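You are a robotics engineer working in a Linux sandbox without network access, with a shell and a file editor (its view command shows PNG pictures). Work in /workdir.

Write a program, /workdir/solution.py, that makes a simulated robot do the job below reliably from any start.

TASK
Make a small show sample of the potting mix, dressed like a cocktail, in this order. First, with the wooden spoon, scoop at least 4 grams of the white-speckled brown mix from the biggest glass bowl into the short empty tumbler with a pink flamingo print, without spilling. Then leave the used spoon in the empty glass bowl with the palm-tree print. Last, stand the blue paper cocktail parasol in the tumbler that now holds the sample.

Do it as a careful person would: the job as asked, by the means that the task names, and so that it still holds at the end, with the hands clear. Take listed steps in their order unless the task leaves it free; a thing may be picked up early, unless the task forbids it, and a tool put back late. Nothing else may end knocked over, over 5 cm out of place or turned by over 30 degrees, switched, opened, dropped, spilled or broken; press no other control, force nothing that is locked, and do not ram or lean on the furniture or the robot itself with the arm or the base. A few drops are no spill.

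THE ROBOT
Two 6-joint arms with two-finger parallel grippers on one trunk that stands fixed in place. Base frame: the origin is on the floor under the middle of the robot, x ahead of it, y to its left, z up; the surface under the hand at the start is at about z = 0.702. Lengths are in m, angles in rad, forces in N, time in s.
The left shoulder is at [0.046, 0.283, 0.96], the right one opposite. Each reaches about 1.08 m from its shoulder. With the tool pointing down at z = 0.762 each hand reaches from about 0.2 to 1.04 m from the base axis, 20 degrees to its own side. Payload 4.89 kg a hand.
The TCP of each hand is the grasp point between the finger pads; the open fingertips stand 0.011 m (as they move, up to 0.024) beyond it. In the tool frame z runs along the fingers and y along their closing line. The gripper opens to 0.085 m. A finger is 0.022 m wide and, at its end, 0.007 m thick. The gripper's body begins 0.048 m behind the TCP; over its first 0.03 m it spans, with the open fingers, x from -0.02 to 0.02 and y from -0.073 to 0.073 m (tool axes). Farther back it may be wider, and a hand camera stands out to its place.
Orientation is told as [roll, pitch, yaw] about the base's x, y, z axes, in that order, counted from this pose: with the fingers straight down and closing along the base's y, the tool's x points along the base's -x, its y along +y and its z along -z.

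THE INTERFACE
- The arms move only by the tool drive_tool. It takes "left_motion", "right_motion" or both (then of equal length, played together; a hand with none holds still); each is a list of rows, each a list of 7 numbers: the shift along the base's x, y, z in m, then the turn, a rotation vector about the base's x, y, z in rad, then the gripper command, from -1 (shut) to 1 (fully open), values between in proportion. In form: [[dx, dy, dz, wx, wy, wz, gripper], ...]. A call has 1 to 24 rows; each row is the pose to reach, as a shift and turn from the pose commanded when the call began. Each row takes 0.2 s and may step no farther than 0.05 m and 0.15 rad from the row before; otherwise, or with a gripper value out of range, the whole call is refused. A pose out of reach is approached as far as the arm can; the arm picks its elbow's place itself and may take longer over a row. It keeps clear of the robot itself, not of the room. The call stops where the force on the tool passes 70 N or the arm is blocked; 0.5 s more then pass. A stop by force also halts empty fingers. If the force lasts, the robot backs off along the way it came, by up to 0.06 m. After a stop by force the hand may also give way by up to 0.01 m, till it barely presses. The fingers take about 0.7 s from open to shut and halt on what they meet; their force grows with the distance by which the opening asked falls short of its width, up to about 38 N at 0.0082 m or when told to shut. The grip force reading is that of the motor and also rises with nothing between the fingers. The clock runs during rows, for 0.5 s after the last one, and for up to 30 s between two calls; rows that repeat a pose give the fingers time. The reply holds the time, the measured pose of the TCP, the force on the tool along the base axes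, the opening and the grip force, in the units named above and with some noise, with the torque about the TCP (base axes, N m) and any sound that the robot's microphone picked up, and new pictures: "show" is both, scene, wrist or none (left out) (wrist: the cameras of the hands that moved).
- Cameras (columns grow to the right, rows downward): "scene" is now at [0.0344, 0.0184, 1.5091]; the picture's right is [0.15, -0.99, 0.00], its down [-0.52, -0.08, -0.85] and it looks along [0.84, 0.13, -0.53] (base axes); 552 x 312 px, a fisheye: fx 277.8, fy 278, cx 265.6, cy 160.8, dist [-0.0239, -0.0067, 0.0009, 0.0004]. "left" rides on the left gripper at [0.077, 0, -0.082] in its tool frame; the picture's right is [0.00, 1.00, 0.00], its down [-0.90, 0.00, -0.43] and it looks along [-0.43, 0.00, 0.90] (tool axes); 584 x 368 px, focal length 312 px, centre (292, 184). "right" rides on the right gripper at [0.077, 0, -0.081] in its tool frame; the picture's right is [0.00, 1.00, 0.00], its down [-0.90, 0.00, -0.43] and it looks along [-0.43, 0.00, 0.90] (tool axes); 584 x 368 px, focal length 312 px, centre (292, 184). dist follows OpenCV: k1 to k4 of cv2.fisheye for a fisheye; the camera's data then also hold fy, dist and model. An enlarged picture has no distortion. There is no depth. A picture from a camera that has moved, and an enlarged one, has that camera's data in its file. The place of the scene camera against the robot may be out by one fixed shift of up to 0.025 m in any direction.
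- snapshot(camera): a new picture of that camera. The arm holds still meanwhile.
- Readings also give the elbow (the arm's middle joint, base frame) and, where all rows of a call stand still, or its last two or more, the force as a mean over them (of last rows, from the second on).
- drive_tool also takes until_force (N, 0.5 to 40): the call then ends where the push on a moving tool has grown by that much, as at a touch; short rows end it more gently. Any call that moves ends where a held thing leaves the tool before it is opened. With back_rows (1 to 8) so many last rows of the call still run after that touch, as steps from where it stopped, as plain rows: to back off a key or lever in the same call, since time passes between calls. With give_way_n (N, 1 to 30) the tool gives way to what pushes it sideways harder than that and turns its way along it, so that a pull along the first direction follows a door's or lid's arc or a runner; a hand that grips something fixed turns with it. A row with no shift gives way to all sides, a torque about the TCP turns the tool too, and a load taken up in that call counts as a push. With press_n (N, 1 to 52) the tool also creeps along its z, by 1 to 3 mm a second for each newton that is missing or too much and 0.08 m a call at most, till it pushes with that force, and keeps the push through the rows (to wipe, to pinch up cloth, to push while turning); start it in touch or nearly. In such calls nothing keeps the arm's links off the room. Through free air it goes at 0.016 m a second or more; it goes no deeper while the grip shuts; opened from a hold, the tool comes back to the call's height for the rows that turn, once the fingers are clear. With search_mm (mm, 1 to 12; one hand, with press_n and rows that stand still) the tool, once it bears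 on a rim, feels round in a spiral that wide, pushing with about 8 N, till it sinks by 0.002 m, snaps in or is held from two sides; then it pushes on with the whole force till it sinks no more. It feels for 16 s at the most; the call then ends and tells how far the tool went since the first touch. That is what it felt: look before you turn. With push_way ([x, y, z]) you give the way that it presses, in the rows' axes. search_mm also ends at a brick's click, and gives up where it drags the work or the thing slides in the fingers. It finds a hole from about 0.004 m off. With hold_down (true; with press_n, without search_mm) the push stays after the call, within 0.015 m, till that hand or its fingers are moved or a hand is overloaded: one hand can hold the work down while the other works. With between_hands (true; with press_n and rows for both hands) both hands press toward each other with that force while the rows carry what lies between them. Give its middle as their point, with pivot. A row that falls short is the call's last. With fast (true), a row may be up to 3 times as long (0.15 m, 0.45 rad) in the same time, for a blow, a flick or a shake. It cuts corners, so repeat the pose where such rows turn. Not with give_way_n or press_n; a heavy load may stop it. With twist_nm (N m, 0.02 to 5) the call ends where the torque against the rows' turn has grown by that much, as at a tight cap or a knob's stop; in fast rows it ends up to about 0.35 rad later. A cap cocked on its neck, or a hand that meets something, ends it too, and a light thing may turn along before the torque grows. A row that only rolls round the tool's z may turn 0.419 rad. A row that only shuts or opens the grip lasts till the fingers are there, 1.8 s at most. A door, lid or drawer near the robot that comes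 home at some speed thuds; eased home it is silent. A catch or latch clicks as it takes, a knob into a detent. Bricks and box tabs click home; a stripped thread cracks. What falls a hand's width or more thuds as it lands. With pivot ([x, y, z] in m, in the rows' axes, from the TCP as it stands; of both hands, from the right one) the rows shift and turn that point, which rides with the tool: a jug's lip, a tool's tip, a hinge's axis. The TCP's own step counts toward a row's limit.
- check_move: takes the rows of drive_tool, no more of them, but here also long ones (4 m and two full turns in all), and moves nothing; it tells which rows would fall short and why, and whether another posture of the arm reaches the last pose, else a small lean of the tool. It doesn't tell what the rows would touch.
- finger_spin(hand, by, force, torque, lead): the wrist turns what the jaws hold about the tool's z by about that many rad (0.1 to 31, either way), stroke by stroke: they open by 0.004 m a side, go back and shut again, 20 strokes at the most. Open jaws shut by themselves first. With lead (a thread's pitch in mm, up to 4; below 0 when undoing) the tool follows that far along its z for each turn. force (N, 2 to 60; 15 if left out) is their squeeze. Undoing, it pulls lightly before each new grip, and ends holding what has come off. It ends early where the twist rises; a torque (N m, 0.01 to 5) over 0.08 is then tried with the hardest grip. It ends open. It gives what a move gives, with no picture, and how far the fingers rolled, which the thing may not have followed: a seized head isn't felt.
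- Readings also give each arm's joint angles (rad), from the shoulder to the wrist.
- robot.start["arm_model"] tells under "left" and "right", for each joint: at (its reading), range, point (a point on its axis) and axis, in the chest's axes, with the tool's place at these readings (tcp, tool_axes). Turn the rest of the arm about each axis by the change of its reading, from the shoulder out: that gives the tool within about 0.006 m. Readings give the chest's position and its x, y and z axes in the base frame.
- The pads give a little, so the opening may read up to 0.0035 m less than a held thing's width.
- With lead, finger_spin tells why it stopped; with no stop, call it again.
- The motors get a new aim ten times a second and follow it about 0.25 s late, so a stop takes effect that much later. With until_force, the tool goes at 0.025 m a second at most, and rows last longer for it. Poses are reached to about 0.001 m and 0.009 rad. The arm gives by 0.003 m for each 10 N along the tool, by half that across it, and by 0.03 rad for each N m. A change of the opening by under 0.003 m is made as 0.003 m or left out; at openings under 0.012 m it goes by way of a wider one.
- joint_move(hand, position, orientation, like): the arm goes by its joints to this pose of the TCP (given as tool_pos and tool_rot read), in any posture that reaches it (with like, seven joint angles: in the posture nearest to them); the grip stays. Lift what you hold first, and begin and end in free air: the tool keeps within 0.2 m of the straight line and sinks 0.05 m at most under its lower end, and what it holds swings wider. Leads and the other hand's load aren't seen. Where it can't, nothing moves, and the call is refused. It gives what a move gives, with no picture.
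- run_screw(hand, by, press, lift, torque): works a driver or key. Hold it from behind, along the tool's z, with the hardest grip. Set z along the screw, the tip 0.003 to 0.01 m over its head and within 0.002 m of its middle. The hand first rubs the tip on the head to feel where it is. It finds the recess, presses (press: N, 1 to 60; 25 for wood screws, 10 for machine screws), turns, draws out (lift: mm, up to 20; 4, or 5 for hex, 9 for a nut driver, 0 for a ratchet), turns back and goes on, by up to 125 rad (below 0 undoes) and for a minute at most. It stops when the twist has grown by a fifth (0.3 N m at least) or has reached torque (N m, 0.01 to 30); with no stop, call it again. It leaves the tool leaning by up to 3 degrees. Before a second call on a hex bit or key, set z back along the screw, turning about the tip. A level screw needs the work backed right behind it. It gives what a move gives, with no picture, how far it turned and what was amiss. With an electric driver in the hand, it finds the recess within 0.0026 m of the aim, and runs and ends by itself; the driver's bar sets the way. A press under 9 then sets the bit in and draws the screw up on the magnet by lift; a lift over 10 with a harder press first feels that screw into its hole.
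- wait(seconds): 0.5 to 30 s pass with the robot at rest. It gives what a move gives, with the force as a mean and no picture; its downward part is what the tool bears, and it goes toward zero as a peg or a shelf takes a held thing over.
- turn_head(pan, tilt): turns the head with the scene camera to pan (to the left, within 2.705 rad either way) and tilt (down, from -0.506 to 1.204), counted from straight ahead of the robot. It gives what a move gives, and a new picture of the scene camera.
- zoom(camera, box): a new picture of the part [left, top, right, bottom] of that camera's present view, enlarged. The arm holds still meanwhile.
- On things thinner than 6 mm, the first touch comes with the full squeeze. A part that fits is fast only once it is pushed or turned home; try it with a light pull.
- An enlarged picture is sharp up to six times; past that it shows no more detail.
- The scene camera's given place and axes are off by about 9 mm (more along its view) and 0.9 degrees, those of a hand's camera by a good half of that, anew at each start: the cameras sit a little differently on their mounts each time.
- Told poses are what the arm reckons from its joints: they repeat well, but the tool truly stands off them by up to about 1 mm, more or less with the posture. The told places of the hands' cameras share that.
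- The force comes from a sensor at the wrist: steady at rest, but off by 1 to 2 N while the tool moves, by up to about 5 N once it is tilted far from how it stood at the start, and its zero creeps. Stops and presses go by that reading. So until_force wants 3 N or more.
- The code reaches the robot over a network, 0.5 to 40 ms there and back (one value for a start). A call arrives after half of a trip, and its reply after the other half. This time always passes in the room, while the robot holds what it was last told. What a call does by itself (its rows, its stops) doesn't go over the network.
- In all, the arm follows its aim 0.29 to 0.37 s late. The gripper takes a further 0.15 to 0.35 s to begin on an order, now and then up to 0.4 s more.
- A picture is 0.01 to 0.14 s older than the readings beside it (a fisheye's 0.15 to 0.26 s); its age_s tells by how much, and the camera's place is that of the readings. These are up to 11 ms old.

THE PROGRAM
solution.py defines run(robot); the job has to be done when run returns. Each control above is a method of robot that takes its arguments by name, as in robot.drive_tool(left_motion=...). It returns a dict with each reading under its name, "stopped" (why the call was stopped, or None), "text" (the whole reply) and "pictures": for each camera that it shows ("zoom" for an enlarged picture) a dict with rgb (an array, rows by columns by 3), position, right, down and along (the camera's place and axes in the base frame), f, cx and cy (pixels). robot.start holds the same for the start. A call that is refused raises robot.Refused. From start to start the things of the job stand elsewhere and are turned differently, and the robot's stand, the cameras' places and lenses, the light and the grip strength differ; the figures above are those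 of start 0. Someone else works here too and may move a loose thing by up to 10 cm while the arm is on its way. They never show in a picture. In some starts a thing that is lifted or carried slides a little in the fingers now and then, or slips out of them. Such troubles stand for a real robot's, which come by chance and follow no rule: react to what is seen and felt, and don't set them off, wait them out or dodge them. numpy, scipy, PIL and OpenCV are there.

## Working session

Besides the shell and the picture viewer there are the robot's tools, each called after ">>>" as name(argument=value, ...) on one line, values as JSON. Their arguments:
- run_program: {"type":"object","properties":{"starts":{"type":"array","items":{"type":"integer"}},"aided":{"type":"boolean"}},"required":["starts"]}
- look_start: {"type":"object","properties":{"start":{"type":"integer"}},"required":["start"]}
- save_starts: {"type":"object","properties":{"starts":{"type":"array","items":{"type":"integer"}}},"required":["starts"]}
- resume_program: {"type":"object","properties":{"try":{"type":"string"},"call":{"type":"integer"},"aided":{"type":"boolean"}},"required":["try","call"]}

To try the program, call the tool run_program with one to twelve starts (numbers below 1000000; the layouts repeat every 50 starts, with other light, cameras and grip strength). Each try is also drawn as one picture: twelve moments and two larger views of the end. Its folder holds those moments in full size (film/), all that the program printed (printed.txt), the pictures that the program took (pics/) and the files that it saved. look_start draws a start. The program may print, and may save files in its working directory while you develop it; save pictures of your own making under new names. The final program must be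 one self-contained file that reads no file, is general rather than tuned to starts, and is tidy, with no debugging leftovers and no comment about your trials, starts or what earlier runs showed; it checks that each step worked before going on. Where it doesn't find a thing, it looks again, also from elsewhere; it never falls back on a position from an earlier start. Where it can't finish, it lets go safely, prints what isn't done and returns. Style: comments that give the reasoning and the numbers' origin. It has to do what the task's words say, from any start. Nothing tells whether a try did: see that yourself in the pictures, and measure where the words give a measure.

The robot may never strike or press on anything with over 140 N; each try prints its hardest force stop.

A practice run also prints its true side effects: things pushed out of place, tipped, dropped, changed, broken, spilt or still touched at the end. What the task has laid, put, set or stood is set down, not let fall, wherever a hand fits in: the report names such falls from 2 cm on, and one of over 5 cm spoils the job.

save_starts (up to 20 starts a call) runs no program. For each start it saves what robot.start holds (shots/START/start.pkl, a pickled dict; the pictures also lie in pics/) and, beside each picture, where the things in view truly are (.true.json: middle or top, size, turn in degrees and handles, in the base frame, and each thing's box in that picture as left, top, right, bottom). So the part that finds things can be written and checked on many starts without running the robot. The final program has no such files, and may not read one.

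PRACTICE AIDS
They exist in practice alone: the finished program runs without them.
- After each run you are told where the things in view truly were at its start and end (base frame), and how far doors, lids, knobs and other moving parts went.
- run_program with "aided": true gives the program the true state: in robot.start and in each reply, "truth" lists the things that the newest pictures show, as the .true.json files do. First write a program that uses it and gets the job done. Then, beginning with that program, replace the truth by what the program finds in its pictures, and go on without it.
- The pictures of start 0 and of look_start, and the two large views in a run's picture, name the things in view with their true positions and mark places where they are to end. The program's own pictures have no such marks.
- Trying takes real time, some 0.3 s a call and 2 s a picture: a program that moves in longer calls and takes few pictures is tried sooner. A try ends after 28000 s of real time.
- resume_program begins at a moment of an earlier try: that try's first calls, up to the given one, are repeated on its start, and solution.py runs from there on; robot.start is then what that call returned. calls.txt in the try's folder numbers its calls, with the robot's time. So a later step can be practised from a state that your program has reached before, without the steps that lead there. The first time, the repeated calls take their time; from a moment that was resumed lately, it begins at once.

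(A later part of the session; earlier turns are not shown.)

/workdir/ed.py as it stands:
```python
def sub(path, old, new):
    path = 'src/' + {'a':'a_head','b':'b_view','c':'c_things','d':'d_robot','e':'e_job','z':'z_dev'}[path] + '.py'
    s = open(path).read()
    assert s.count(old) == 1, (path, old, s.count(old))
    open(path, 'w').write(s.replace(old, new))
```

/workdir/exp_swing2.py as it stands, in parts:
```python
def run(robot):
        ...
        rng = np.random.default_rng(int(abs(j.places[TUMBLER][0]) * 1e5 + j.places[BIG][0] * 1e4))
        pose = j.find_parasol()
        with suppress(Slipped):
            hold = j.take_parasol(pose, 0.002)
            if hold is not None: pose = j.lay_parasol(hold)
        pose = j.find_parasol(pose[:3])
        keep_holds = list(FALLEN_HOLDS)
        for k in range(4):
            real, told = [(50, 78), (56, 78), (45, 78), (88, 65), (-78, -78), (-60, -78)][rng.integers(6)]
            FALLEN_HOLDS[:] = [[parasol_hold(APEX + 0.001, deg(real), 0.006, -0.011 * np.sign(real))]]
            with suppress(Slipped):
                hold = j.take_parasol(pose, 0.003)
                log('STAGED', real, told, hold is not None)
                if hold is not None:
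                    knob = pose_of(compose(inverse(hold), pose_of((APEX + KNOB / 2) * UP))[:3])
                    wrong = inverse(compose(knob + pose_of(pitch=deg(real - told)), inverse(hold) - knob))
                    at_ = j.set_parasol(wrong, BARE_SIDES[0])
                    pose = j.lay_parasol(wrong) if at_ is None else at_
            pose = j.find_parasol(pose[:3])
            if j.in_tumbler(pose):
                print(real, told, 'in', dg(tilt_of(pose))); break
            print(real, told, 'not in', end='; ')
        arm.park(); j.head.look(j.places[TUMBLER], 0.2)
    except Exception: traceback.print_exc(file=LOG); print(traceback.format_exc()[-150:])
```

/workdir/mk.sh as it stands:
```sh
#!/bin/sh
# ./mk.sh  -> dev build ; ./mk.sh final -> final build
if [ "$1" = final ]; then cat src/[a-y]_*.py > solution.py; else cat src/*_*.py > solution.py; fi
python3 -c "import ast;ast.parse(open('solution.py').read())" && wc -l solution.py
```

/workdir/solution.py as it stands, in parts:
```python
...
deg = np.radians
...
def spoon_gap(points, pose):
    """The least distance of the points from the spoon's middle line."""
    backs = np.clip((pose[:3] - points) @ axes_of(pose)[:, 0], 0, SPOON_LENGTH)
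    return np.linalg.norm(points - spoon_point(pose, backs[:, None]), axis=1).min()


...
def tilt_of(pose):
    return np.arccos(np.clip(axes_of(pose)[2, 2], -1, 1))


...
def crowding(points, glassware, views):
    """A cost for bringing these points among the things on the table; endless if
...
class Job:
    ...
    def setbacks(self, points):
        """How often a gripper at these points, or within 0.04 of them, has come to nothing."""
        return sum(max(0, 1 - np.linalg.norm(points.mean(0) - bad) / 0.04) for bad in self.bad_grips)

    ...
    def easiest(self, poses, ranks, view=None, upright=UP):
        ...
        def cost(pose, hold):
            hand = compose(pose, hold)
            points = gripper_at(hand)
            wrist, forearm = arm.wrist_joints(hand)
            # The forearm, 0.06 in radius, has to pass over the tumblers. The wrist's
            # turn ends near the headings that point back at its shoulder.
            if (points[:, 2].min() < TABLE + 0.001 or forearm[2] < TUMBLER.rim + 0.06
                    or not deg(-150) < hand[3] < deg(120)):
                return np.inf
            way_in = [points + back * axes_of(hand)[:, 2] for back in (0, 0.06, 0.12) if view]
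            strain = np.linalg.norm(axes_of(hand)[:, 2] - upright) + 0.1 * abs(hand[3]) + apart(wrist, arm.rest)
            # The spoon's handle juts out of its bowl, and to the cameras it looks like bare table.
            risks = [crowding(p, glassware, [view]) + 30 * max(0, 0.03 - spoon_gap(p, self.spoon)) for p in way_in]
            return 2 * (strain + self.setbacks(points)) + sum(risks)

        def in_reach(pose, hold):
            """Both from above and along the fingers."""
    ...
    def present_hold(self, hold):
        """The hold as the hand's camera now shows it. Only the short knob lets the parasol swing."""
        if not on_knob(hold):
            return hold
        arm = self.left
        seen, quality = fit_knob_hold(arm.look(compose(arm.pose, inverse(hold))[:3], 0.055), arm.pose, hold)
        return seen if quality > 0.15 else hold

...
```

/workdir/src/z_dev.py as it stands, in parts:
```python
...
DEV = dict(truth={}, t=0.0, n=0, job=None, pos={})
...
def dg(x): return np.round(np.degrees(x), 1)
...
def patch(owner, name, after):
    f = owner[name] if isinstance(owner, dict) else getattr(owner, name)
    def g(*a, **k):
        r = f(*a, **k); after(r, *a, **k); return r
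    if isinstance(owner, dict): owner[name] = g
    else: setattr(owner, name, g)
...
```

>>> run_program(starts=[35,135,235,410,411,412,413,414], aided=true)

```text
start 35: the program ran to its end; ended at 148 s after 230 calls; force stops 0; side effects: none; picture: runs/106_start35/film.png
truly, at the start (base frame, m): wooden spoon middle [0.595, -0.115, 0.71], turned 88.0 degrees; big palm-print bowl middle [0.95, -0.056, 0.758], turned -90.0 degrees; flamingo tumbler middle [0.476, -0.036, 0.745], turned -1.0 degrees; medium palm-print bowl middle [0.725, -0.125, 0.742], turned -85.0 degrees; paper cocktail parasol middle [0.971, 0.169, 0.83], turned -85.0 degrees; flour scoop middle [0.615, 0.18, 0.723], turned -86.0 degrees; small nursery pot middle [0.645, -0.37, 0.744], turned -90.0 degrees; plain glass tumbler middle [0.665, 0.375, 0.745], turned -20.0 degrees; small flamingo bowl middle [0.76, 0.245, 0.738], turned -35.0 degrees; potted climbing plant middle [0.84, -0.32, 0.815], turned -90.0 degrees; small palm-print bowl middle [0.775, 0.075, 0.738], turned -70.0 degrees
truly, at the end (base frame, m): wooden spoon middle [0.595, -0.115, 0.71], turned 88.0 degrees; big palm-print bowl middle [0.95, -0.056, 0.758], turned -90.0 degrees; flamingo tumbler middle [0.476, -0.036, 0.745], turned -1.0 degrees; medium palm-print bowl middle [0.725, -0.125, 0.742], turned -85.0 degrees; paper cocktail parasol middle [0.452, -0.05, 0.76], turned 38.0 degrees
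truly, parts that move: pull-out reading board slides from 0 (shut) to 150 (open) mm: 150 at the start, 150 to 150 on the way, 150 at the end; left table drawer slides from 0 (shut) to 300 (open) mm: 0 at the start, 0 to 0 on the way, 0 at the end
-60 -78 not in; 88 65 in 10.6

start 135: the program ran to its end; ended at 108 s after 175 calls; force stops 0; side effects: none; picture: runs/106_start135/film.png
truly, at the start (base frame, m): wooden spoon middle [0.595, -0.115, 0.71], turned 88.0 degrees; big palm-print bowl middle [0.95, -0.056, 0.758], turned -90.0 degrees; flamingo tumbler middle [0.476, -0.036, 0.745], turned -1.0 degrees; medium palm-print bowl middle [0.725, -0.125, 0.742], turned -85.0 degrees; paper cocktail parasol middle [0.971, 0.169, 0.83], turned -85.0 degrees; small nursery pot middle [0.645, -0.37, 0.744], turned -90.0 degrees; potted climbing plant middle [0.84, -0.32, 0.815], turned -90.0 degrees; flour scoop middle [0.615, 0.18, 0.723], turned -86.0 degrees; small flamingo bowl middle [0.76, 0.245, 0.738], turned -35.0 degrees; plain glass tumbler middle [0.665, 0.375, 0.745], turned -20.0 degrees; kitchen scale middle [0.685, -0.575, 0.711], turned -90.0 degrees; small palm-print bowl middle [0.775, 0.075, 0.738], turned -70.0 degrees; kitchen scale tare button middle [0.599, -0.63, 0.721], slid to -0.0 (shut 0.0, open 0.002)
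truly, at the end (base frame, m): wooden spoon middle [0.595, -0.115, 0.71], turned 88.0 degrees; big palm-print bowl middle [0.95, -0.056, 0.758], turned -90.0 degrees; flamingo tumbler middle [0.476, -0.036, 0.745], turned -1.0 degrees; medium palm-print bowl middle [0.725, -0.125, 0.742], turned -85.0 degrees; paper cocktail parasol middle [0.453, -0.049, 0.76], turned 171.0 degrees
truly, parts that move: kitchen scale tare button slides from 0 (shut) to 2 (open) mm: -0 at the start, -0 to -0 on the way, -0 at the end; pull-out reading board slides from 0 (shut) to 150 (open) mm: 150 at the start, 150 to 150 on the way, 150 at the end; left table drawer slides from 0 (shut) to 300 (open) mm: 0 at the start, 0 to 0 on the way, 0 at the end
-60 -78 in 10.9

start 235: the program ran to its end; ended at 120 s after 332 calls; force stops 0; side effects: none; picture: runs/106_start235/film.png
truly, at the start (base frame, m): wooden spoon middle [0.595, -0.115, 0.71], turned 88.0 degrees; big palm-print bowl middle [0.95, -0.056, 0.758], turned -90.0 degrees; flamingo tumbler middle [0.476, -0.036, 0.745], turned -1.0 degrees; medium palm-print bowl middle [0.725, -0.125, 0.742], turned -85.0 degrees; paper cocktail parasol middle [0.971, 0.169, 0.83], turned -85.0 degrees; small nursery pot middle [0.645, -0.37, 0.744], turned -90.0 degrees; flour scoop middle [0.615, 0.18, 0.723], turned -86.0 degrees; small flamingo bowl middle [0.76, 0.245, 0.738], turned -35.0 degrees; potted climbing plant middle [0.84, -0.32, 0.815], turned -90.0 degrees; plain glass tumbler middle [0.665, 0.375, 0.745], turned -20.0 degrees; small palm-print bowl middle [0.775, 0.075, 0.738], turned -70.0 degrees; palm-print tumbler middle [0.79, 0.385, 0.745], turned 0.0 degrees; kitchen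 scale middle [0.685, -0.575, 0.711], turned -90.0 degrees; potted tradescantia middle [0.959, 0.308, 0.863], turned -90.0 degrees; tall flamingo glass middle [0.979, 0.17, 0.782], turned -90.0 degrees; kitchen scale tare button middle [0.599, -0.63, 0.721], slid to -0.0 (shut 0.0, open 0.002)
truly, at the end (base frame, m): wooden spoon middle [0.595, -0.115, 0.71], turned 88.0 degrees; big palm-print bowl middle [0.95, -0.056, 0.758], turned -90.0 degrees; flamingo tumbler middle [0.476, -0.036, 0.745], turned -1.0 degrees; medium palm-print bowl middle [0.725, -0.125, 0.742], turned -85.0 degrees; paper cocktail parasol middle [0.453, -0.052, 0.761], turned -43.0 degrees
truly, parts that move: kitchen scale tare button slides from 0 (shut) to 2 (open) mm: -0 at the start, -0 to -0 on the way, -0 at the end; pull-out reading board slides from 0 (shut) to 150 (open) mm: 150 at the start, 150 to 150 on the way, 150 at the end; left table drawer slides from 0 (shut) to 300 (open) mm: 0 at the start, 0 to 0 on the way, 0 at the end
-60 -78 in 6.8

start 410: the program ran to its end; ended at 137 s after 232 calls; force stops 0; side effects: none; picture: runs/106_start410/film.png
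truly, at the start (base frame, m): wooden spoon middle [0.495, -0.115, 0.71], turned 88.0 degrees; big palm-print bowl middle [0.85, -0.056, 0.758], turned -90.0 degrees; flamingo tumbler middle [0.402, 0.018, 0.745], turned -31.0 degrees; medium palm-print bowl middle [0.625, -0.125, 0.742], turned -85.0 degrees; paper cocktail parasol middle [0.871, 0.169, 0.83], turned -85.0 degrees; potted climbing plant middle [0.74, -0.32, 0.815], turned -90.0 degrees; small nursery pot middle [0.545, -0.37, 0.744], turned -90.0 degrees; flour scoop middle [0.515, 0.18, 0.723], turned -86.0 degrees; small flamingo bowl middle [0.66, 0.245, 0.738], turned -35.0 degrees; plain glass tumbler middle [0.565, 0.375, 0.745], turned -20.0 degrees; small palm-print bowl middle [0.675, 0.075, 0.738], turned -70.0 degrees; flamingo tumbler middle [0.929, -0.21, 0.745], turned -90.0 degrees; palm-print tumbler middle [0.69, 0.385, 0.745], turned 0.0 degrees
truly, at the end (base frame, m): wooden spoon middle [0.495, -0.115, 0.71], turned 88.0 degrees; big palm-print bowl middle [0.85, -0.056, 0.758], turned -90.0 degrees; flamingo tumbler middle [0.402, 0.018, 0.745], turned -31.0 degrees; medium palm-print bowl middle [0.625, -0.125, 0.742], turned -85.0 degrees; paper cocktail parasol middle [0.719, 0.159, 0.72], turned -99.0 degrees; small nursery pot middle [0.545, -0.37, 0.744], turned -90.0 degrees; plain glass tumbler middle [0.565, 0.375, 0.745], turned -20.0 degrees; kitchen scale tare button middle [0.499, -0.63, 0.721], slid to -0.0 (shut 0.0, open 0.002)
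truly, parts that move: pull-out reading board slides from 0 (shut) to 150 (open) mm: 150 at the start, 150 to 150 on the way, 150 at the end; kitchen scale tare button slides from 0 (shut) to 2 (open) mm: -0 at the start, -0 to -0 on the way, -0 at the end
-60 -78 not in; 45 78 not in; 45 78 not in; -60 -78 not in;

start 411: the program ran to its end; ended at 197 s after 247 calls; force stops 0; side effects: none; picture: runs/106_start411/film.png
truly, at the start (base frame, m): wooden spoon middle [0.495, -0.115, 0.71], turned 88.0 degrees; big palm-print bowl middle [0.85, -0.056, 0.758], turned -90.0 degrees; flamingo tumbler middle [0.284, 0.03, 0.745], turned -90.0 degrees; medium palm-print bowl middle [0.625, -0.125, 0.742], turned -85.0 degrees; paper cocktail parasol middle [0.871, 0.169, 0.83], turned -85.0 degrees; potted climbing plant middle [0.74, -0.32, 0.815], turned -90.0 degrees; small nursery pot middle [0.545, -0.37, 0.744], turned -90.0 degrees; small flamingo bowl middle [0.66, 0.245, 0.738], turned -35.0 degrees; flour scoop middle [0.515, 0.18, 0.723], turned -86.0 degrees; small palm-print bowl middle [0.675, 0.075, 0.738], turned -70.0 degrees; plain glass tumbler middle [0.565, 0.375, 0.745], turned -20.0 degrees; palm-print tumbler middle [0.69, 0.385, 0.745], turned 0.0 degrees; tall flamingo glass middle [0.879, 0.17, 0.782], turned -90.0 degrees; potted tradescantia middle [0.859, 0.309, 0.863], turned -90.0 degrees; flamingo tumbler middle [0.929, -0.21, 0.745], turned -90.0 degrees; kitchen scale middle [0.585, -0.575, 0.711], turned -90.0 degrees
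truly, at the end (base frame, m): wooden spoon middle [0.495, -0.115, 0.71], turned 88.0 degrees; big palm-print bowl middle [0.85, -0.056, 0.758], turned -90.0 degrees; flamingo tumbler middle [0.284, 0.03, 0.745], turned -90.0 degrees; medium palm-print bowl middle [0.625, -0.125, 0.742], turned -85.0 degrees; paper cocktail parasol middle [0.27, 0.025, 0.756], turned -162.0 degrees; small nursery pot middle [0.545, -0.37, 0.744], turned -90.0 degrees; plain glass tumbler middle [0.565, 0.375, 0.745], turned -20.0 degrees; kitchen scale tare button middle [0.499, -0.63, 0.721], slid to -0.0 (shut 0.0, open 0.002)
truly, parts that move: pull-out reading board slides from 0 (shut) to 150 (open) mm: 150 at the start, 150 to 150 on the way, 150 at the end; left table drawer slides from 0 (shut) to 300 (open) mm: 0 at the start, 0 to 0 on the way, 0 at the end; kitchen scale tare button slides from 0 (shut) to 2 (open) mm: -0 at the start, -0 to -0 on the way, -0 at the end
45 78 not in; -78 -78 not in; 88 65 not in; -78 -78 in 25.4

start 412: the program ran to its end; ended at 113 s after 160 calls; force stops 0; side effects: none; picture: runs/106_start412/film.png
truly, at the start (base frame, m): wooden spoon middle [0.545, -0.065, 0.71], turned 88.0 degrees; big palm-print bowl middle [0.9, -0.006, 0.758], turned -90.0 degrees; flamingo tumbler middle [0.432, 0.031, 0.745], turned -37.0 degrees; medium palm-print bowl middle [0.675, -0.075, 0.742], turned -85.0 degrees; paper cocktail parasol middle [0.921, 0.219, 0.83], turned -85.0 degrees; small flamingo bowl middle [0.71, 0.295, 0.738], turned -35.0 degrees; palm-print tumbler middle [0.74, 0.435, 0.745], turned 0.0 degrees; flamingo stirrer middle [0.938, 0.229, 0.808], turned -89.0 degrees; plain glass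 tumbler middle [0.615, 0.425, 0.745], turned -20.0 degrees; spotted paper straw middle [0.942, 0.215, 0.825], turned -88.0 degrees; small nursery pot middle [0.595, -0.32, 0.744], turned -90.0 degrees; potted tradescantia middle [0.909, 0.358, 0.863], turned -90.0 degrees; flour scoop middle [0.565, 0.23, 0.723], turned -86.0 degrees; small palm-print bowl middle [0.725, 0.125, 0.738], turned -70.0 degrees; potted climbing plant middle [0.79, -0.27, 0.815], turned -90.0 degrees; tall flamingo glass middle [0.929, 0.22, 0.782], turned -90.0 degrees
truly, at the end (base frame, m): wooden spoon middle [0.545, -0.065, 0.71], turned 88.0 degrees; big palm-print bowl middle [0.9, -0.006, 0.758], turned -90.0 degrees; flamingo tumbler middle [0.432, 0.031, 0.745], turned -37.0 degrees; medium palm-print bowl middle [0.675, -0.075, 0.742], turned -85.0 degrees; paper cocktail parasol middle [0.425, 0.018, 0.756], turned 159.0 degrees; plain glass tumbler middle [0.615, 0.425, 0.745], turned -20.0 degrees; small nursery pot middle [0.595, -0.32, 0.744], turned -90.0 degrees; kitchen scale tare button middle [0.549, -0.58, 0.721], slid to -0.0 (shut 0.0, open 0.002)
truly, parts that move: kitchen scale tare button slides from 0 (shut) to 2 (open) mm: -0 at the start, -0 to -0 on the way, -0 at the end; pull-out reading board slides from 0 (shut) to 150 (open) mm: 150 at the start, 150 to 150 on the way, 150 at the end; left table drawer slides from 0 (shut) to 300 (open) mm: 0 at the start, 0 to 0 on the way, 0 at the end
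-60 -78 in 24.7

start 413: the program ran to its end; ended at 151 s after 175 calls; force stops 0; side effects: none; picture: runs/106_start413/film.png
truly, at the start (base frame, m): wooden spoon middle [0.495, -0.165, 0.71], turned 88.0 degrees; big palm-print bowl middle [0.85, -0.106, 0.758], turned -90.0 degrees; flamingo tumbler middle [0.287, -0.025, 0.745], turned -120.0 degrees; medium palm-print bowl middle [0.625, -0.175, 0.742], turned -85.0 degrees; paper cocktail parasol middle [0.871, 0.119, 0.83], turned -85.0 degrees; potted climbing plant middle [0.74, -0.37, 0.815], turned -90.0 degrees; small flamingo bowl middle [0.66, 0.195, 0.738], turned -35.0 degrees; plain glass tumbler middle [0.565, 0.325, 0.745], turned -20.0 degrees; flour scoop middle [0.515, 0.13, 0.723], turned -86.0 degrees; small nursery pot middle [0.545, -0.42, 0.744], turned -90.0 degrees; palm-print tumbler middle [0.69, 0.335, 0.745], turned 0.0 degrees; small palm-print bowl middle [0.675, 0.025, 0.738], turned -70.0 degrees; potted tradescantia middle [0.859, 0.259, 0.863], turned -90.0 degrees; spotted paper straw middle [0.892, 0.115, 0.825], turned -88.0 degrees; tall flamingo glass middle [0.879, 0.12, 0.782], turned -90.0 degrees; flamingo tumbler middle [0.929, -0.26, 0.745], turned -90.0 degrees
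truly, at the end (base frame, m): wooden spoon middle [0.495, -0.165, 0.71], turned 88.0 degrees; big palm-print bowl middle [0.85, -0.106, 0.758], turned -90.0 degrees; flamingo tumbler middle [0.287, -0.025, 0.745], turned -120.0 degrees; medium palm-print bowl middle [0.625, -0.175, 0.742], turned -85.0 degrees; paper cocktail parasol middle [0.28, -0.038, 0.756], turned -170.0 degrees; small nursery pot middle [0.545, -0.42, 0.744], turned -90.0 degrees; plain glass tumbler middle [0.565, 0.325, 0.745], turned -20.0 degrees
truly, parts that move: pull-out reading board slides from 0 (shut) to 150 (open) mm: 150 at the start, 150 to 150 on the way, 150 at the end; left table drawer slides from 0 (shut) to 300 (open) mm: 0 at the start, 0 to 0 on the way, 0 at the end
45 78 not in; -60 -78 in 26.3

start 414: the program ran to its end; ended at 113 s after 175 calls; force stops 0; side effects: none; picture: runs/106_start414/film.png
truly, at the start (base frame, m): wooden spoon middle [0.545, -0.165, 0.71], turned 88.0 degrees; big palm-print bowl middle [0.9, -0.106, 0.758], turned -90.0 degrees; flamingo tumbler middle [0.406, -0.078, 0.745], turned -76.0 degrees; medium palm-print bowl middle [0.675, -0.175, 0.742], turned -85.0 degrees; paper cocktail parasol middle [0.921, 0.119, 0.83], turned -85.0 degrees; potted climbing plant middle [0.79, -0.37, 0.815], turned -90.0 degrees; small nursery pot middle [0.595, -0.42, 0.744], turned -90.0 degrees; plain glass tumbler middle [0.615, 0.325, 0.745], turned -20.0 degrees; flour scoop middle [0.565, 0.13, 0.723], turned -86.0 degrees; small flamingo bowl middle [0.71, 0.195, 0.738], turned -35.0 degrees; palm-print tumbler middle [0.74, 0.335, 0.745], turned 0.0 degrees; small palm-print bowl middle [0.725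, 0.025, 0.738], turned -70.0 degrees; flamingo tumbler middle [0.979, -0.26, 0.745], turned -90.0 degrees
truly, at the end (base frame, m): wooden spoon middle [0.545, -0.165, 0.71], turned 88.0 degrees; big palm-print bowl middle [0.9, -0.106, 0.758], turned -90.0 degrees; flamingo tumbler middle [0.406, -0.078, 0.745], turned -76.0 degrees; medium palm-print bowl middle [0.675, -0.175, 0.742], turned -85.0 degrees; paper cocktail parasol middle [0.383, -0.089, 0.76], turned 176.0 degrees; small nursery pot middle [0.595, -0.42, 0.744], turned -90.0 degrees
truly, parts that move: pull-out reading board slides from 0 (shut) to 150 (open) mm: 150 at the start, 150 to 150 on the way, 150 at the end; left table drawer slides from 0 (shut) to 300 (open) mm: 0 at the start, 0 to 0 on the way, 0 at the end
-60 -78 in 12.8
```

```bash
cd /workdir && for f in runs/106_*/log.txt; do echo == $f; sed -n '/parasol taken/,$p' $f | grep 'knob\|STAGED\|parasol set\|stop:\|MOVED.*tumbler\|easiest.*None' | sed 's/  */ /g' | cut -c1-125; done
```

```text
== runs/106_start135/log.txt
 30.3 knob 10 lean 0.0 0.6 q 0.72 was [-2 0 -1] now [-2 0 -1] tilt 71.4 73
 45.6 stop: stopped in row 6 (left hand): the force lay_parasol
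 76.4 STAGED -60 -78 True
 76.4 knob 20 lean 78.0 58.9 q 0.24 was [13 -2 -1] now [-1 2 0] tilt 68.2 70
 85.9 knob 21 lean 58.9 58.7 q 0.34 was [1 1 0] now [1 2 0] tilt 7.1 9
 87.0 knob 23 lean 58.9 59.1 q 0.36 was [ 1 1 -1] now [ 0 1 -1] tilt 0.1 2
 94.0 parasol set -150.0 [-1 0 -1]
== runs/106_start235/log.txt
 32.1 knob 10 lean 0.0 2.2 q 0.74 was [-4 -1 -2] now [-2 -1 -1] tilt 74.2 74
 48.9 stop: stopped in row 6 (left hand): the force lay_parasol
 82.5 STAGED -60 -78 True
 82.5 knob 20 lean 78.0 58.4 q 0.15 was [13 -2 0] now [-3 0 0] tilt 67.7 70
 89.1 knob 21 lean 78.0 59.1 q 0.18 was [ 6 12 -1] now [-1 -2 0] tilt 25.1 23
 89.1 knob 24 lean 78.0 59.0 q 0.17 was [ 6 12 -1] now [-1 -3 0] tilt 25.2 23
 95.0 knob 25 lean 59.0 59.6 q 0.29 was [ 0 -3 0] now [ 0 -1 0] tilt 6.3 5
 96.3 knob 27 lean 59.0 59.6 q 0.26 was [ 0 -3 0] now [ 0 -2 0] tilt 0.4 2
103.6 parasol set -150.0 [ 0 -3 0]
== runs/106_start35/log.txt
 31.3 knob 10 lean 0.0 1.7 q 0.73 was [-1 2 0] now [-1 1 0] tilt 73.7 75
 47.5 stop: stopped in row 6 (left hand): the force lay_parasol
 81.1 STAGED -60 -78 True
 81.1 knob 20 lean 78.0 60.3 q 0.15 was [14 -2 1] now [-1 0 0] tilt 69.7 72
 84.5 stop: stopped in row 12 (left hand): the held set_parasol>close_in
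111.5 STAGED 88 65 True
111.5 knob 30 lean 65.0 89.0 q 0.40 was [-17 0 3] now [ 1 1 -1] tilt 70.5 70
118.8 knob 31 lean 89.0 92.0 q 0.38 was [-1 0 -2] now [-2 0 -2] tilt 10.1 7
120.0 knob 33 lean 89.0 94.7 q 0.19 was [ 0 0 -6] now [-5 -2 -4] tilt 5.5 2
121.3 knob 36 lean 89.0 93.7 q 0.18 was [ 0 0 -5] now [-5 0 -5] tilt 11.7 6
124.4 stop: stopped in row 12 (left hand): the held set_parasol>close_in
== runs/106_start410/log.txt
 53.0 STAGED -60 -78 False
 75.8 easiest 1 None
 75.8 STAGED 45 78 False
 82.8 easiest 1 None
 82.8 STAGED 45 78 False
110.5 stop: stopped in row 2 (left hand): the force take_parasol>close_in
110.5 STAGED -60 -78 False
== runs/106_start411/log.txt
 32.6 knob 10 lean 0.0 2.1 q 0.67 was [-3 0 -1] now [-4 -1 0] tilt 69.9 73
 94.1 STAGED 45 78 False
124.2 stop: stopped in row 7 (left hand): the held t take_parasol
128.3 easiest 1 None
128.3 STAGED 88 65 False
151.5 STAGED -78 -78 True
151.5 knob 39 lean 78.0 78.5 q 0.43 was [0 0 1] now [0 0 1] tilt 69.7 70
168.4 stop: stopped in row 23 (left hand): the held set_parasol>close_in
== runs/106_start412/log.txt
 31.2 knob 10 lean 0.0 0.8 q 0.71 was [ 1 -3 0] now [ 1 -3 0] tilt 72.5 74
 46.2 stop: stopped in row 6 (left hand): the force lay_parasol
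 78.7 STAGED -60 -78 True
 78.7 knob 20 lean 78.0 58.6 q 0.22 was [ -4 -13 1] now [1 2 0] tilt 67.9 71
 88.3 knob 21 lean 58.6 60.7 q 0.19 was [0 2 0] now [-1 1 1] tilt 8.5 10
 89.5 knob 23 lean 58.6 58.3 q 0.23 was [1 3 1] now [0 3 1] tilt 0.3 4
 96.4 parasol set -150.0 [15 0 -7]
== runs/106_start413/log.txt
 32.7 knob 10 lean 0.0 1.6 q 0.71 was [-3 -1 0] now [-1 0 0] tilt 73.8 74
 47.3 stop: stopped in row 6 (left hand): the force lay_parasol
 84.7 STAGED 45 78 False
118.0 STAGED -60 -78 True
118.0 knob 28 lean 78.0 58.3 q 0.16 was [13 0 1] now [-3 -2 0] tilt 67.2 69
122.1 knob 29 lean 58.3 58.6 q 0.25 was [ 0 4 -1] now [1 3 0] tilt 7.5 8
123.4 knob 31 lean 58.3 58.5 q 0.25 was [0 4 0] now [1 3 1] tilt 0.4 2
130.9 parasol set -150.0 [15 0 -7]
== runs/106_start414/log.txt
 31.4 knob 10 lean 0.0 1.0 q 0.71 was [ 1 -2 -1] now [ 0 -2 1] tilt 70.8 74
 46.3 stop: stopped in row 6 (left hand): the force lay_parasol
 77.3 STAGED -60 -78 True
 77.3 knob 20 lean 78.0 58.6 q 0.18 was [14 -4 1] now [-2 1 0] tilt 67.6 70
 86.4 knob 21 lean 58.6 58.9 q 0.16 was [1 3 0] now [1 3 0] tilt 7.4 9
 88.3 knob 23 lean 58.6 58.7 q 0.18 was [1 4 0] now [0 4 1] tilt 0.1 3
 95.0 parasol set -150.0 [-1 2 -1]
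```

```bash
cd /workdir && cat >> src/z_dev.py <<'EOF'
patch(globals(), 'fit_knob_hold', lambda r, v, hand, h: pickle.dump((v.n, hand, h, DEV['truth'].get('paper cocktail parasol')), open('k%03d.pkl' % v.n, 'wb')))
EOF
python3 - <<'EOF'
from ed import sub
sub('e', '''            # The spoon's handle juts out of its bowl, and to the cameras it looks like bare table.
            risks = [crowding(p, glassware, [view]) + 30 * max(0, 0.03 - spoon_gap(p, self.spoon)) for p in way_in]
            return 2 * (strain + self.setbacks(points)) + sum(risks)
''', '''            # The spoon's handle juts out of its bowl, and to the cameras it looks like bare table.
            by_spoon = sum(30 * max(0, 0.03 - spoon_gap(p, self.spoon)) for p in way_in)
            room = sum(crowding(p, glassware, [view]) for p in way_in)
            return 2 * (strain + self.setbacks(points)) + by_spoon + room
''')
sub('e', "return seen if quality > 0.15 else hold", "return seen if quality > 0.08 else hold")
s=open('exp_swing2.py').read()
s=s.replace("[(50, 78), (56, 78), (45, 78), (88, 65), (-78, -78), (-60, -78)][rng.integers(6)]","[(50, 78), (56, 78), (62, 78), (53, 78)][(k + int(j.head.error[1][0] * 1e5)) % 4]")
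s=s.replace("deg(real), 0.006,","deg(real), 0.004,")
s=s.replace("print(real, told, 'in', dg(tilt_of(pose))); break","print(real, told, 'in', dg(tilt_of(pose))); break")
open('exp_swing2.py','w').write(s)
EOF
cat src/*_*.py exp_swing2.py > solution.py; python3 -c "import ast;ast.parse(open('solution.py').read())" && echo ok
```

```text
ok
```

>>> run_program(starts=[35,135,412,413,414,415,416], aided=true)

```text
start 35: the program ran to its end; ended at 108 s after 193 calls; force stops 0; side effects: none; picture: runs/107_start35/film.png
truly, at the start (base frame, m): wooden spoon middle [0.595, -0.115, 0.71], turned 88.0 degrees; big palm-print bowl middle [0.95, -0.056, 0.758], turned -90.0 degrees; flamingo tumbler middle [0.476, -0.036, 0.745], turned -1.0 degrees; medium palm-print bowl middle [0.725, -0.125, 0.742], turned -85.0 degrees; paper cocktail parasol middle [0.971, 0.169, 0.83], turned -85.0 degrees; flour scoop middle [0.615, 0.18, 0.723], turned -86.0 degrees; small nursery pot middle [0.645, -0.37, 0.744], turned -90.0 degrees; plain glass tumbler middle [0.665, 0.375, 0.745], turned -20.0 degrees; small flamingo bowl middle [0.76, 0.245, 0.738], turned -35.0 degrees; potted climbing plant middle [0.84, -0.32, 0.815], turned -90.0 degrees; small palm-print bowl middle [0.775, 0.075, 0.738], turned -70.0 degrees
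truly, at the end (base frame, m): wooden spoon middle [0.595, -0.115, 0.71], turned 88.0 degrees; big palm-print bowl middle [0.95, -0.056, 0.758], turned -90.0 degrees; flamingo tumbler middle [0.476, -0.036, 0.745], turned -1.0 degrees; medium palm-print bowl middle [0.725, -0.125, 0.742], turned -85.0 degrees; paper cocktail parasol middle [0.368, 0.2, 0.745], turned 131.0 degrees
truly, parts that move: pull-out reading board slides from 0 (shut) to 150 (open) mm: 150 at the start, 150 to 150 on the way, 150 at the end; left table drawer slides from 0 (shut) to 300 (open) mm: 0 at the start, 0 to 0 on the way, 0 at the end
53 78 not in; 50 78 not in; 56 78 not in; 62 78 not in;

start 135: the program ran to its end; ended at 106 s after 174 calls; force stops 0; side effects: none; picture: runs/107_start135/film.png
truly, at the start (base frame, m): wooden spoon middle [0.595, -0.115, 0.71], turned 88.0 degrees; big palm-print bowl middle [0.95, -0.056, 0.758], turned -90.0 degrees; flamingo tumbler middle [0.476, -0.036, 0.745], turned -1.0 degrees; medium palm-print bowl middle [0.725, -0.125, 0.742], turned -85.0 degrees; paper cocktail parasol middle [0.971, 0.169, 0.83], turned -85.0 degrees; small nursery pot middle [0.645, -0.37, 0.744], turned -90.0 degrees; potted climbing plant middle [0.84, -0.32, 0.815], turned -90.0 degrees; flour scoop middle [0.615, 0.18, 0.723], turned -86.0 degrees; small flamingo bowl middle [0.76, 0.245, 0.738], turned -35.0 degrees; plain glass tumbler middle [0.665, 0.375, 0.745], turned -20.0 degrees; kitchen scale middle [0.685, -0.575, 0.711], turned -90.0 degrees; small palm-print bowl middle [0.775, 0.075, 0.738], turned -70.0 degrees; kitchen scale tare button middle [0.599, -0.63, 0.721], slid to -0.0 (shut 0.0, open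 0.002)
truly, at the end (base frame, m): wooden spoon middle [0.595, -0.115, 0.71], turned 88.0 degrees; big palm-print bowl middle [0.95, -0.056, 0.758], turned -90.0 degrees; flamingo tumbler middle [0.476, -0.036, 0.745], turned -1.0 degrees; medium palm-print bowl middle [0.725, -0.125, 0.742], turned -85.0 degrees; paper cocktail parasol middle [0.452, -0.05, 0.761], turned 144.0 degrees
truly, parts that move: kitchen scale tare button slides from 0 (shut) to 2 (open) mm: -0 at the start, -0 to -0 on the way, -0 at the end; left table drawer slides from 0 (shut) to 300 (open) mm: 0 at the start, 0 to 0 on the way, 0 at the end
50 78 in 8.5

start 412: the program ran to its end; ended at 108 s after 155 calls; force stops 0; side effects: none; picture: runs/107_start412/film.png
truly, at the start (base frame, m): wooden spoon middle [0.545, -0.065, 0.71], turned 88.0 degrees; big palm-print bowl middle [0.9, -0.006, 0.758], turned -90.0 degrees; flamingo tumbler middle [0.432, 0.031, 0.745], turned -37.0 degrees; medium palm-print bowl middle [0.675, -0.075, 0.742], turned -85.0 degrees; paper cocktail parasol middle [0.921, 0.219, 0.83], turned -85.0 degrees; small flamingo bowl middle [0.71, 0.295, 0.738], turned -35.0 degrees; palm-print tumbler middle [0.74, 0.435, 0.745], turned 0.0 degrees; flamingo stirrer middle [0.938, 0.229, 0.808], turned -89.0 degrees; plain glass tumbler middle [0.615, 0.425, 0.745], turned -20.0 degrees; spotted paper straw middle [0.942, 0.215, 0.825], turned -88.0 degrees; small nursery pot middle [0.595, -0.32, 0.744], turned -90.0 degrees; potted tradescantia middle [0.909, 0.358, 0.863], turned -90.0 degrees; flour scoop middle [0.565, 0.23, 0.723], turned -86.0 degrees; small palm-print bowl middle [0.725, 0.125, 0.738], turned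 -70.0 degrees; potted climbing plant middle [0.79, -0.27, 0.815], turned -90.0 degrees; tall flamingo glass middle [0.929, 0.22, 0.782], turned -90.0 degrees
truly, at the end (base frame, m): wooden spoon middle [0.545, -0.065, 0.71], turned 88.0 degrees; big palm-print bowl middle [0.9, -0.006, 0.758], turned -90.0 degrees; flamingo tumbler middle [0.432, 0.031, 0.745], turned -37.0 degrees; medium palm-print bowl middle [0.675, -0.075, 0.742], turned -85.0 degrees; paper cocktail parasol middle [0.41, 0.019, 0.76], turned 136.0 degrees; plain glass tumbler middle [0.615, 0.425, 0.745], turned -20.0 degrees; small nursery pot middle [0.595, -0.32, 0.744], turned -90.0 degrees; kitchen scale tare button middle [0.549, -0.58, 0.721], slid to -0.0 (shut 0.0, open 0.002)
truly, parts that move: kitchen scale tare button slides from 0 (shut) to 2 (open) mm: -0 at the start, -0 to -0 on the way, -0 at the end; pull-out reading board slides from 0 (shut) to 150 (open) mm: 150 at the start, 150 to 150 on the way, 150 at the end; left table drawer slides from 0 (shut) to 300 (open) mm: 0 at the start, 0 to 0 on the way, 0 at the end
62 78 in 11.1

start 413: the program ran to its end; ended at 89 s after 131 calls; force stops 0; side effects: none; picture: runs/107_start413/film.png
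truly, at the start (base frame, m): wooden spoon middle [0.495, -0.165, 0.71], turned 88.0 degrees; big palm-print bowl middle [0.85, -0.106, 0.758], turned -90.0 degrees; flamingo tumbler middle [0.287, -0.025, 0.745], turned -120.0 degrees; medium palm-print bowl middle [0.625, -0.175, 0.742], turned -85.0 degrees; paper cocktail parasol middle [0.871, 0.119, 0.83], turned -85.0 degrees; potted climbing plant middle [0.74, -0.37, 0.815], turned -90.0 degrees; small flamingo bowl middle [0.66, 0.195, 0.738], turned -35.0 degrees; plain glass tumbler middle [0.565, 0.325, 0.745], turned -20.0 degrees; flour scoop middle [0.515, 0.13, 0.723], turned -86.0 degrees; small nursery pot middle [0.545, -0.42, 0.744], turned -90.0 degrees; palm-print tumbler middle [0.69, 0.335, 0.745], turned 0.0 degrees; small palm-print bowl middle [0.675, 0.025, 0.738], turned -70.0 degrees; potted tradescantia middle [0.859, 0.259, 0.863], turned -90.0 degrees; spotted paper straw middle [0.892, 0.115, 0.825], turned -88.0 degrees; tall flamingo glass middle [0.879, 0.12, 0.782], turned -90.0 degrees; flamingo tumbler middle [0.929, -0.26, 0.745], turned -90.0 degrees
truly, at the end (base frame, m): wooden spoon middle [0.495, -0.165, 0.71], turned 88.0 degrees; big palm-print bowl middle [0.85, -0.106, 0.758], turned -90.0 degrees; flamingo tumbler middle [0.287, -0.025, 0.745], turned -120.0 degrees; medium palm-print bowl middle [0.625, -0.175, 0.742], turned -85.0 degrees; paper cocktail parasol middle [0.262, -0.027, 0.759], turned -158.0 degrees; small nursery pot middle [0.545, -0.42, 0.744], turned -90.0 degrees; plain glass tumbler middle [0.565, 0.325, 0.745], turned -20.0 degrees
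truly, parts that move: pull-out reading board slides from 0 (shut) to 150 (open) mm: 150 at the start, 150 to 150 on the way, 150 at the end; left table drawer slides from 0 (shut) to 300 (open) mm: 0 at the start, 0 to 0 on the way, 0 at the end
53 78 in 12.1

start 414: the program ran to its end; ended at 106 s after 171 calls; force stops 0; side effects: none; picture: runs/107_start414/film.png
truly, at the start (base frame, m): wooden spoon middle [0.545, -0.165, 0.71], turned 88.0 degrees; big palm-print bowl middle [0.9, -0.106, 0.758], turned -90.0 degrees; flamingo tumbler middle [0.406, -0.078, 0.745], turned -76.0 degrees; medium palm-print bowl middle [0.675, -0.175, 0.742], turned -85.0 degrees; paper cocktail parasol middle [0.921, 0.119, 0.83], turned -85.0 degrees; potted climbing plant middle [0.79, -0.37, 0.815], turned -90.0 degrees; small nursery pot middle [0.595, -0.42, 0.744], turned -90.0 degrees; plain glass tumbler middle [0.615, 0.325, 0.745], turned -20.0 degrees; flour scoop middle [0.565, 0.13, 0.723], turned -86.0 degrees; small flamingo bowl middle [0.71, 0.195, 0.738], turned -35.0 degrees; palm-print tumbler middle [0.74, 0.335, 0.745], turned 0.0 degrees; small palm-print bowl middle [0.725, 0.025, 0.738], turned -70.0 degrees; flamingo tumbler middle [0.979, -0.26, 0.745], turned -90.0 degrees
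truly, at the end (base frame, m): wooden spoon middle [0.545, -0.165, 0.71], turned 88.0 degrees; big palm-print bowl middle [0.9, -0.106, 0.758], turned -90.0 degrees; flamingo tumbler middle [0.406, -0.078, 0.745], turned -76.0 degrees; medium palm-print bowl middle [0.675, -0.175, 0.742], turned -85.0 degrees; paper cocktail parasol middle [0.383, -0.09, 0.76], turned 126.0 degrees; small nursery pot middle [0.595, -0.42, 0.744], turned -90.0 degrees
truly, parts that move: pull-out reading board slides from 0 (shut) to 150 (open) mm: 150 at the start, 150 to 150 on the way, 150 at the end; left table drawer slides from 0 (shut) to 300 (open) mm: 0 at the start, 0 to 0 on the way, 0 at the end
50 78 in 9.0

start 415: the program ran to its end; ended at 110 s after 158 calls; force stops 0; side effects: none; picture: runs/107_start415/film.png
truly, at the start (base frame, m): wooden spoon middle [0.545, -0.165, 0.71], turned 88.0 degrees; big palm-print bowl middle [0.9, -0.106, 0.758], turned -90.0 degrees; flamingo tumbler middle [0.37, -0.064, 0.745], turned -128.0 degrees; medium palm-print bowl middle [0.675, -0.175, 0.742], turned -85.0 degrees; paper cocktail parasol middle [0.921, 0.119, 0.83], turned -85.0 degrees; small flamingo bowl middle [0.71, 0.195, 0.738], turned -35.0 degrees; plain glass tumbler middle [0.615, 0.325, 0.745], turned -20.0 degrees; palm-print tumbler middle [0.74, 0.335, 0.745], turned 0.0 degrees; flour scoop middle [0.565, 0.13, 0.723], turned -86.0 degrees; potted climbing plant middle [0.79, -0.37, 0.815], turned -90.0 degrees; small nursery pot middle [0.595, -0.42, 0.744], turned -90.0 degrees; flamingo stirrer middle [0.938, 0.129, 0.808], turned -89.0 degrees; potted tradescantia middle [0.909, 0.258, 0.863], turned -90.0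 degrees; small palm-print bowl middle [0.725, 0.025, 0.738], turned -70.0 degrees; spotted paper straw middle [0.942, 0.115, 0.825], turned -88.0 degrees; tall flamingo glass middle [0.929, 0.12, 0.782], turned -90.0 degrees
truly, at the end (base frame, m): wooden spoon middle [0.545, -0.165, 0.71], turned 88.0 degrees; big palm-print bowl middle [0.9, -0.106, 0.758], turned -90.0 degrees; flamingo tumbler middle [0.37, -0.064, 0.745], turned -128.0 degrees; medium palm-print bowl middle [0.675, -0.175, 0.742], turned -85.0 degrees; paper cocktail parasol middle [0.345, -0.077, 0.761], turned 135.0 degrees; small nursery pot middle [0.595, -0.42, 0.744], turned -90.0 degrees
truly, parts that move: pull-out reading board slides from 0 (shut) to 150 (open) mm: 150 at the start, 150 to 150 on the way, 150 at the end; left table drawer slides from 0 (shut) to 300 (open) mm: 0 at the start, 0 to 0 on the way, 0 at the end
62 78 in 6.4

start 416: the program ran to its end; ended at 109 s after 139 calls; force stops 0; side effects: none; picture: runs/107_start416/film.png
truly, at the start (base frame, m): wooden spoon middle [0.545, -0.115, 0.71], turned 88.0 degrees; big palm-print bowl middle [0.9, -0.056, 0.758], turned -90.0 degrees; flamingo tumbler middle [0.434, 0.053, 0.745], turned -92.0 degrees; medium palm-print bowl middle [0.675, -0.125, 0.742], turned -85.0 degrees; paper cocktail parasol middle [0.921, 0.169, 0.83], turned -85.0 degrees; palm-print tumbler middle [0.74, 0.385, 0.745], turned 0.0 degrees; small flamingo bowl middle [0.71, 0.245, 0.738], turned -35.0 degrees; plain glass tumbler middle [0.615, 0.375, 0.745], turned -20.0 degrees; potted tradescantia middle [0.909, 0.308, 0.863], turned -90.0 degrees; flamingo stirrer middle [0.938, 0.179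, 0.808], turned -89.0 degrees; flour scoop middle [0.565, 0.18, 0.723], turned -86.0 degrees; tall flamingo glass middle [0.929, 0.17, 0.782], turned -90.0 degrees; small nursery pot middle [0.595, -0.37, 0.744], turned -90.0 degrees; small palm-print bowl middle [0.725, 0.075, 0.738], turned -70.0 degrees; potted climbing plant middle [0.79, -0.32, 0.815], turned -90.0 degrees
truly, at the end (base frame, m): wooden spoon middle [0.545, -0.115, 0.71], turned 88.0 degrees; big palm-print bowl middle [0.9, -0.056, 0.758], turned -90.0 degrees; flamingo tumbler middle [0.434, 0.053, 0.745], turned -92.0 degrees; medium palm-print bowl middle [0.675, -0.125, 0.742], turned -85.0 degrees; paper cocktail parasol middle [0.412, 0.04, 0.76], turned 141.0 degrees; small nursery pot middle [0.595, -0.37, 0.744], turned -90.0 degrees; plain glass tumbler middle [0.615, 0.375, 0.745], turned -20.0 degrees
truly, parts that move: pull-out reading board slides from 0 (shut) to 150 (open) mm: 150 at the start, 150 to 150 on the way, 150 at the end; left table drawer slides from 0 (shut) to 300 (open) mm: 0 at the start, 0 to 0 on the way, 0 at the end
56 78 in 11.3
```

```bash
cd /workdir && for f in runs/107_*/log.txt; do echo == $f; sed -n '/parasol taken/,$p' $f | grep 'knob\|STAGED\|parasol set\|MOVED.*tumbler\|easiest.*None\|held' | sed 's/  */ /g' | cut -c1-125; done
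```

```text
== runs/107_start135/log.txt
 30.3 knob 10 lean 0.0 0.8 q 0.73 was [-1 1 -2] now [-2 1 -1] tilt 71.1 73
 77.8 STAGED 50 78 True
 77.8 knob 20 lean 78.0 53.8 q 0.66 was [ -7 -18 4] now [ 0 -1 0] tilt 71.6 70
 86.9 knob 21 lean 53.8 52.5 q 0.66 was [ 1 -1 0] now [1 1 0] tilt 6.0 6
 88.0 knob 23 lean 53.8 53.5 q 0.66 was [ 0 0 -1] now [0 0 0] tilt 0.5 1
 94.9 parasol set -150.0 [-1 -1 0]
== runs/107_start35/log.txt
 31.5 knob 10 lean 0.0 1.1 q 0.73 was [0 1 0] now [0 0 0] tilt 73.4 74
 43.2 stop: stopped in row 3 (left hand): the held t lay_parasol
 83.1 stop: stopped in row 8 (left hand): the held t take_parasol
 92.9 easiest 1 None
 92.9 STAGED 50 78 False
 96.8 easiest 1 None
 96.8 STAGED 56 78 False
100.5 easiest 1 None
100.5 STAGED 62 78 False
== runs/107_start412/log.txt
 31.1 knob 10 lean 0.0 1.3 q 0.69 was [-4 0 -1] now [-3 0 0] tilt 73.3 75
 80.0 STAGED 62 78 True
 80.0 knob 20 lean 78.0 62.7 q 0.65 was [ -2 -10 1] now [1 2 0] tilt 69.2 70
 88.8 knob 21 lean 62.7 64.1 q 0.65 was [1 1 0] now [0 1 0] tilt 8.1 7
 90.0 knob 23 lean 62.7 65.2 q 0.65 was [2 1 1] now [0 0 0] tilt 2.3 0
 96.9 parasol set -150.0 [ 0 1 -2]
== runs/107_start413/log.txt
 33.0 knob 10 lean 0.0 0.5 q 0.68 was [-3 -1 -3] now [-3 -1 -1] tilt 72.7 75
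 36.2 stop: stopped in row 9 (left hand): the held t lay_parasol
 62.8 STAGED 53 78 True
 62.8 knob 20 lean 78.0 45.5 q 0.70 was [25 -1 7] now [0 0 0] tilt 60.6 58
 67.9 knob 21 lean 45.5 47.9 q 0.72 was [0 0 0] now [-1 -1 0] tilt 9.0 4
 69.2 knob 23 lean 45.5 47.2 q 0.72 was [ 0 0 -1] now [-1 -1 -1] tilt 1.8 2
 77.0 parasol set -150.0 [-3 11 -3]
== runs/107_start414/log.txt
 30.1 knob 10 lean 0.0 0.9 q 0.73 was [ 3 -1 -1] now [3 0 0] tilt 72.6 74
 78.6 STAGED 50 78 True
 78.6 knob 20 lean 78.0 52.9 q 0.68 was [19 -2 3] now [-1 1 -1] tilt 71.5 71
 86.8 knob 21 lean 52.9 56.1 q 0.67 was [ 2 1 -2] now [ 0 -1 -1] tilt 9.9 7
 88.1 knob 23 lean 52.9 56.8 q 0.68 was [ 2 1 -2] now [ 0 -2 -2] tilt 4.1 1
 94.9 parasol set -150.0 [-1 1 -1]
== runs/107_start415/log.txt
 31.9 knob 10 lean 0.0 0.2 q 0.72 was [ 0 -1 -1] now [ 0 -1 0] tilt 71.9 74
 79.5 STAGED 62 78 True
 79.5 knob 20 lean 78.0 65.9 q 0.58 was [3 8 1] now [0 0 1] tilt 72.1 70
 88.5 knob 21 lean 65.9 65.5 q 0.58 was [1 0 0] now [1 1 0] tilt 6.7 5
 89.7 knob 23 lean 65.9 65.2 q 0.58 was [0 0 0] now [0 0 0] tilt 0.6 2
 97.2 parasol set -150.0 [-2 0 0]
== runs/107_start416/log.txt
 31.2 knob 10 lean 0.0 0.1 q 0.71 was [ 2 -1 -1] now [ 2 -1 -1] tilt 71.9 73
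 80.0 STAGED 56 78 True
 80.0 knob 20 lean 78.0 57.2 q 0.61 was [14 -3 2] now [-2 0 0] tilt 69.7 70
 89.2 knob 21 lean 57.2 60.6 q 0.62 was [3 1 0] now [ 1 -1 0] tilt 10.0 8
 90.3 knob 23 lean 57.2 61.2 q 0.62 was [2 1 0] now [ 0 -2 0] tilt 4.1 1
 97.2 parasol set -150.0 [ 0 0 -1]
```

```bash
cd /workdir && ./mk.sh && awk 'length>112{print FILENAME": "FNR": "length}' src/[a-y]_*.py; rm -rf src_bak16; cp -r src src_bak16
```

```text
1674 solution.py
```

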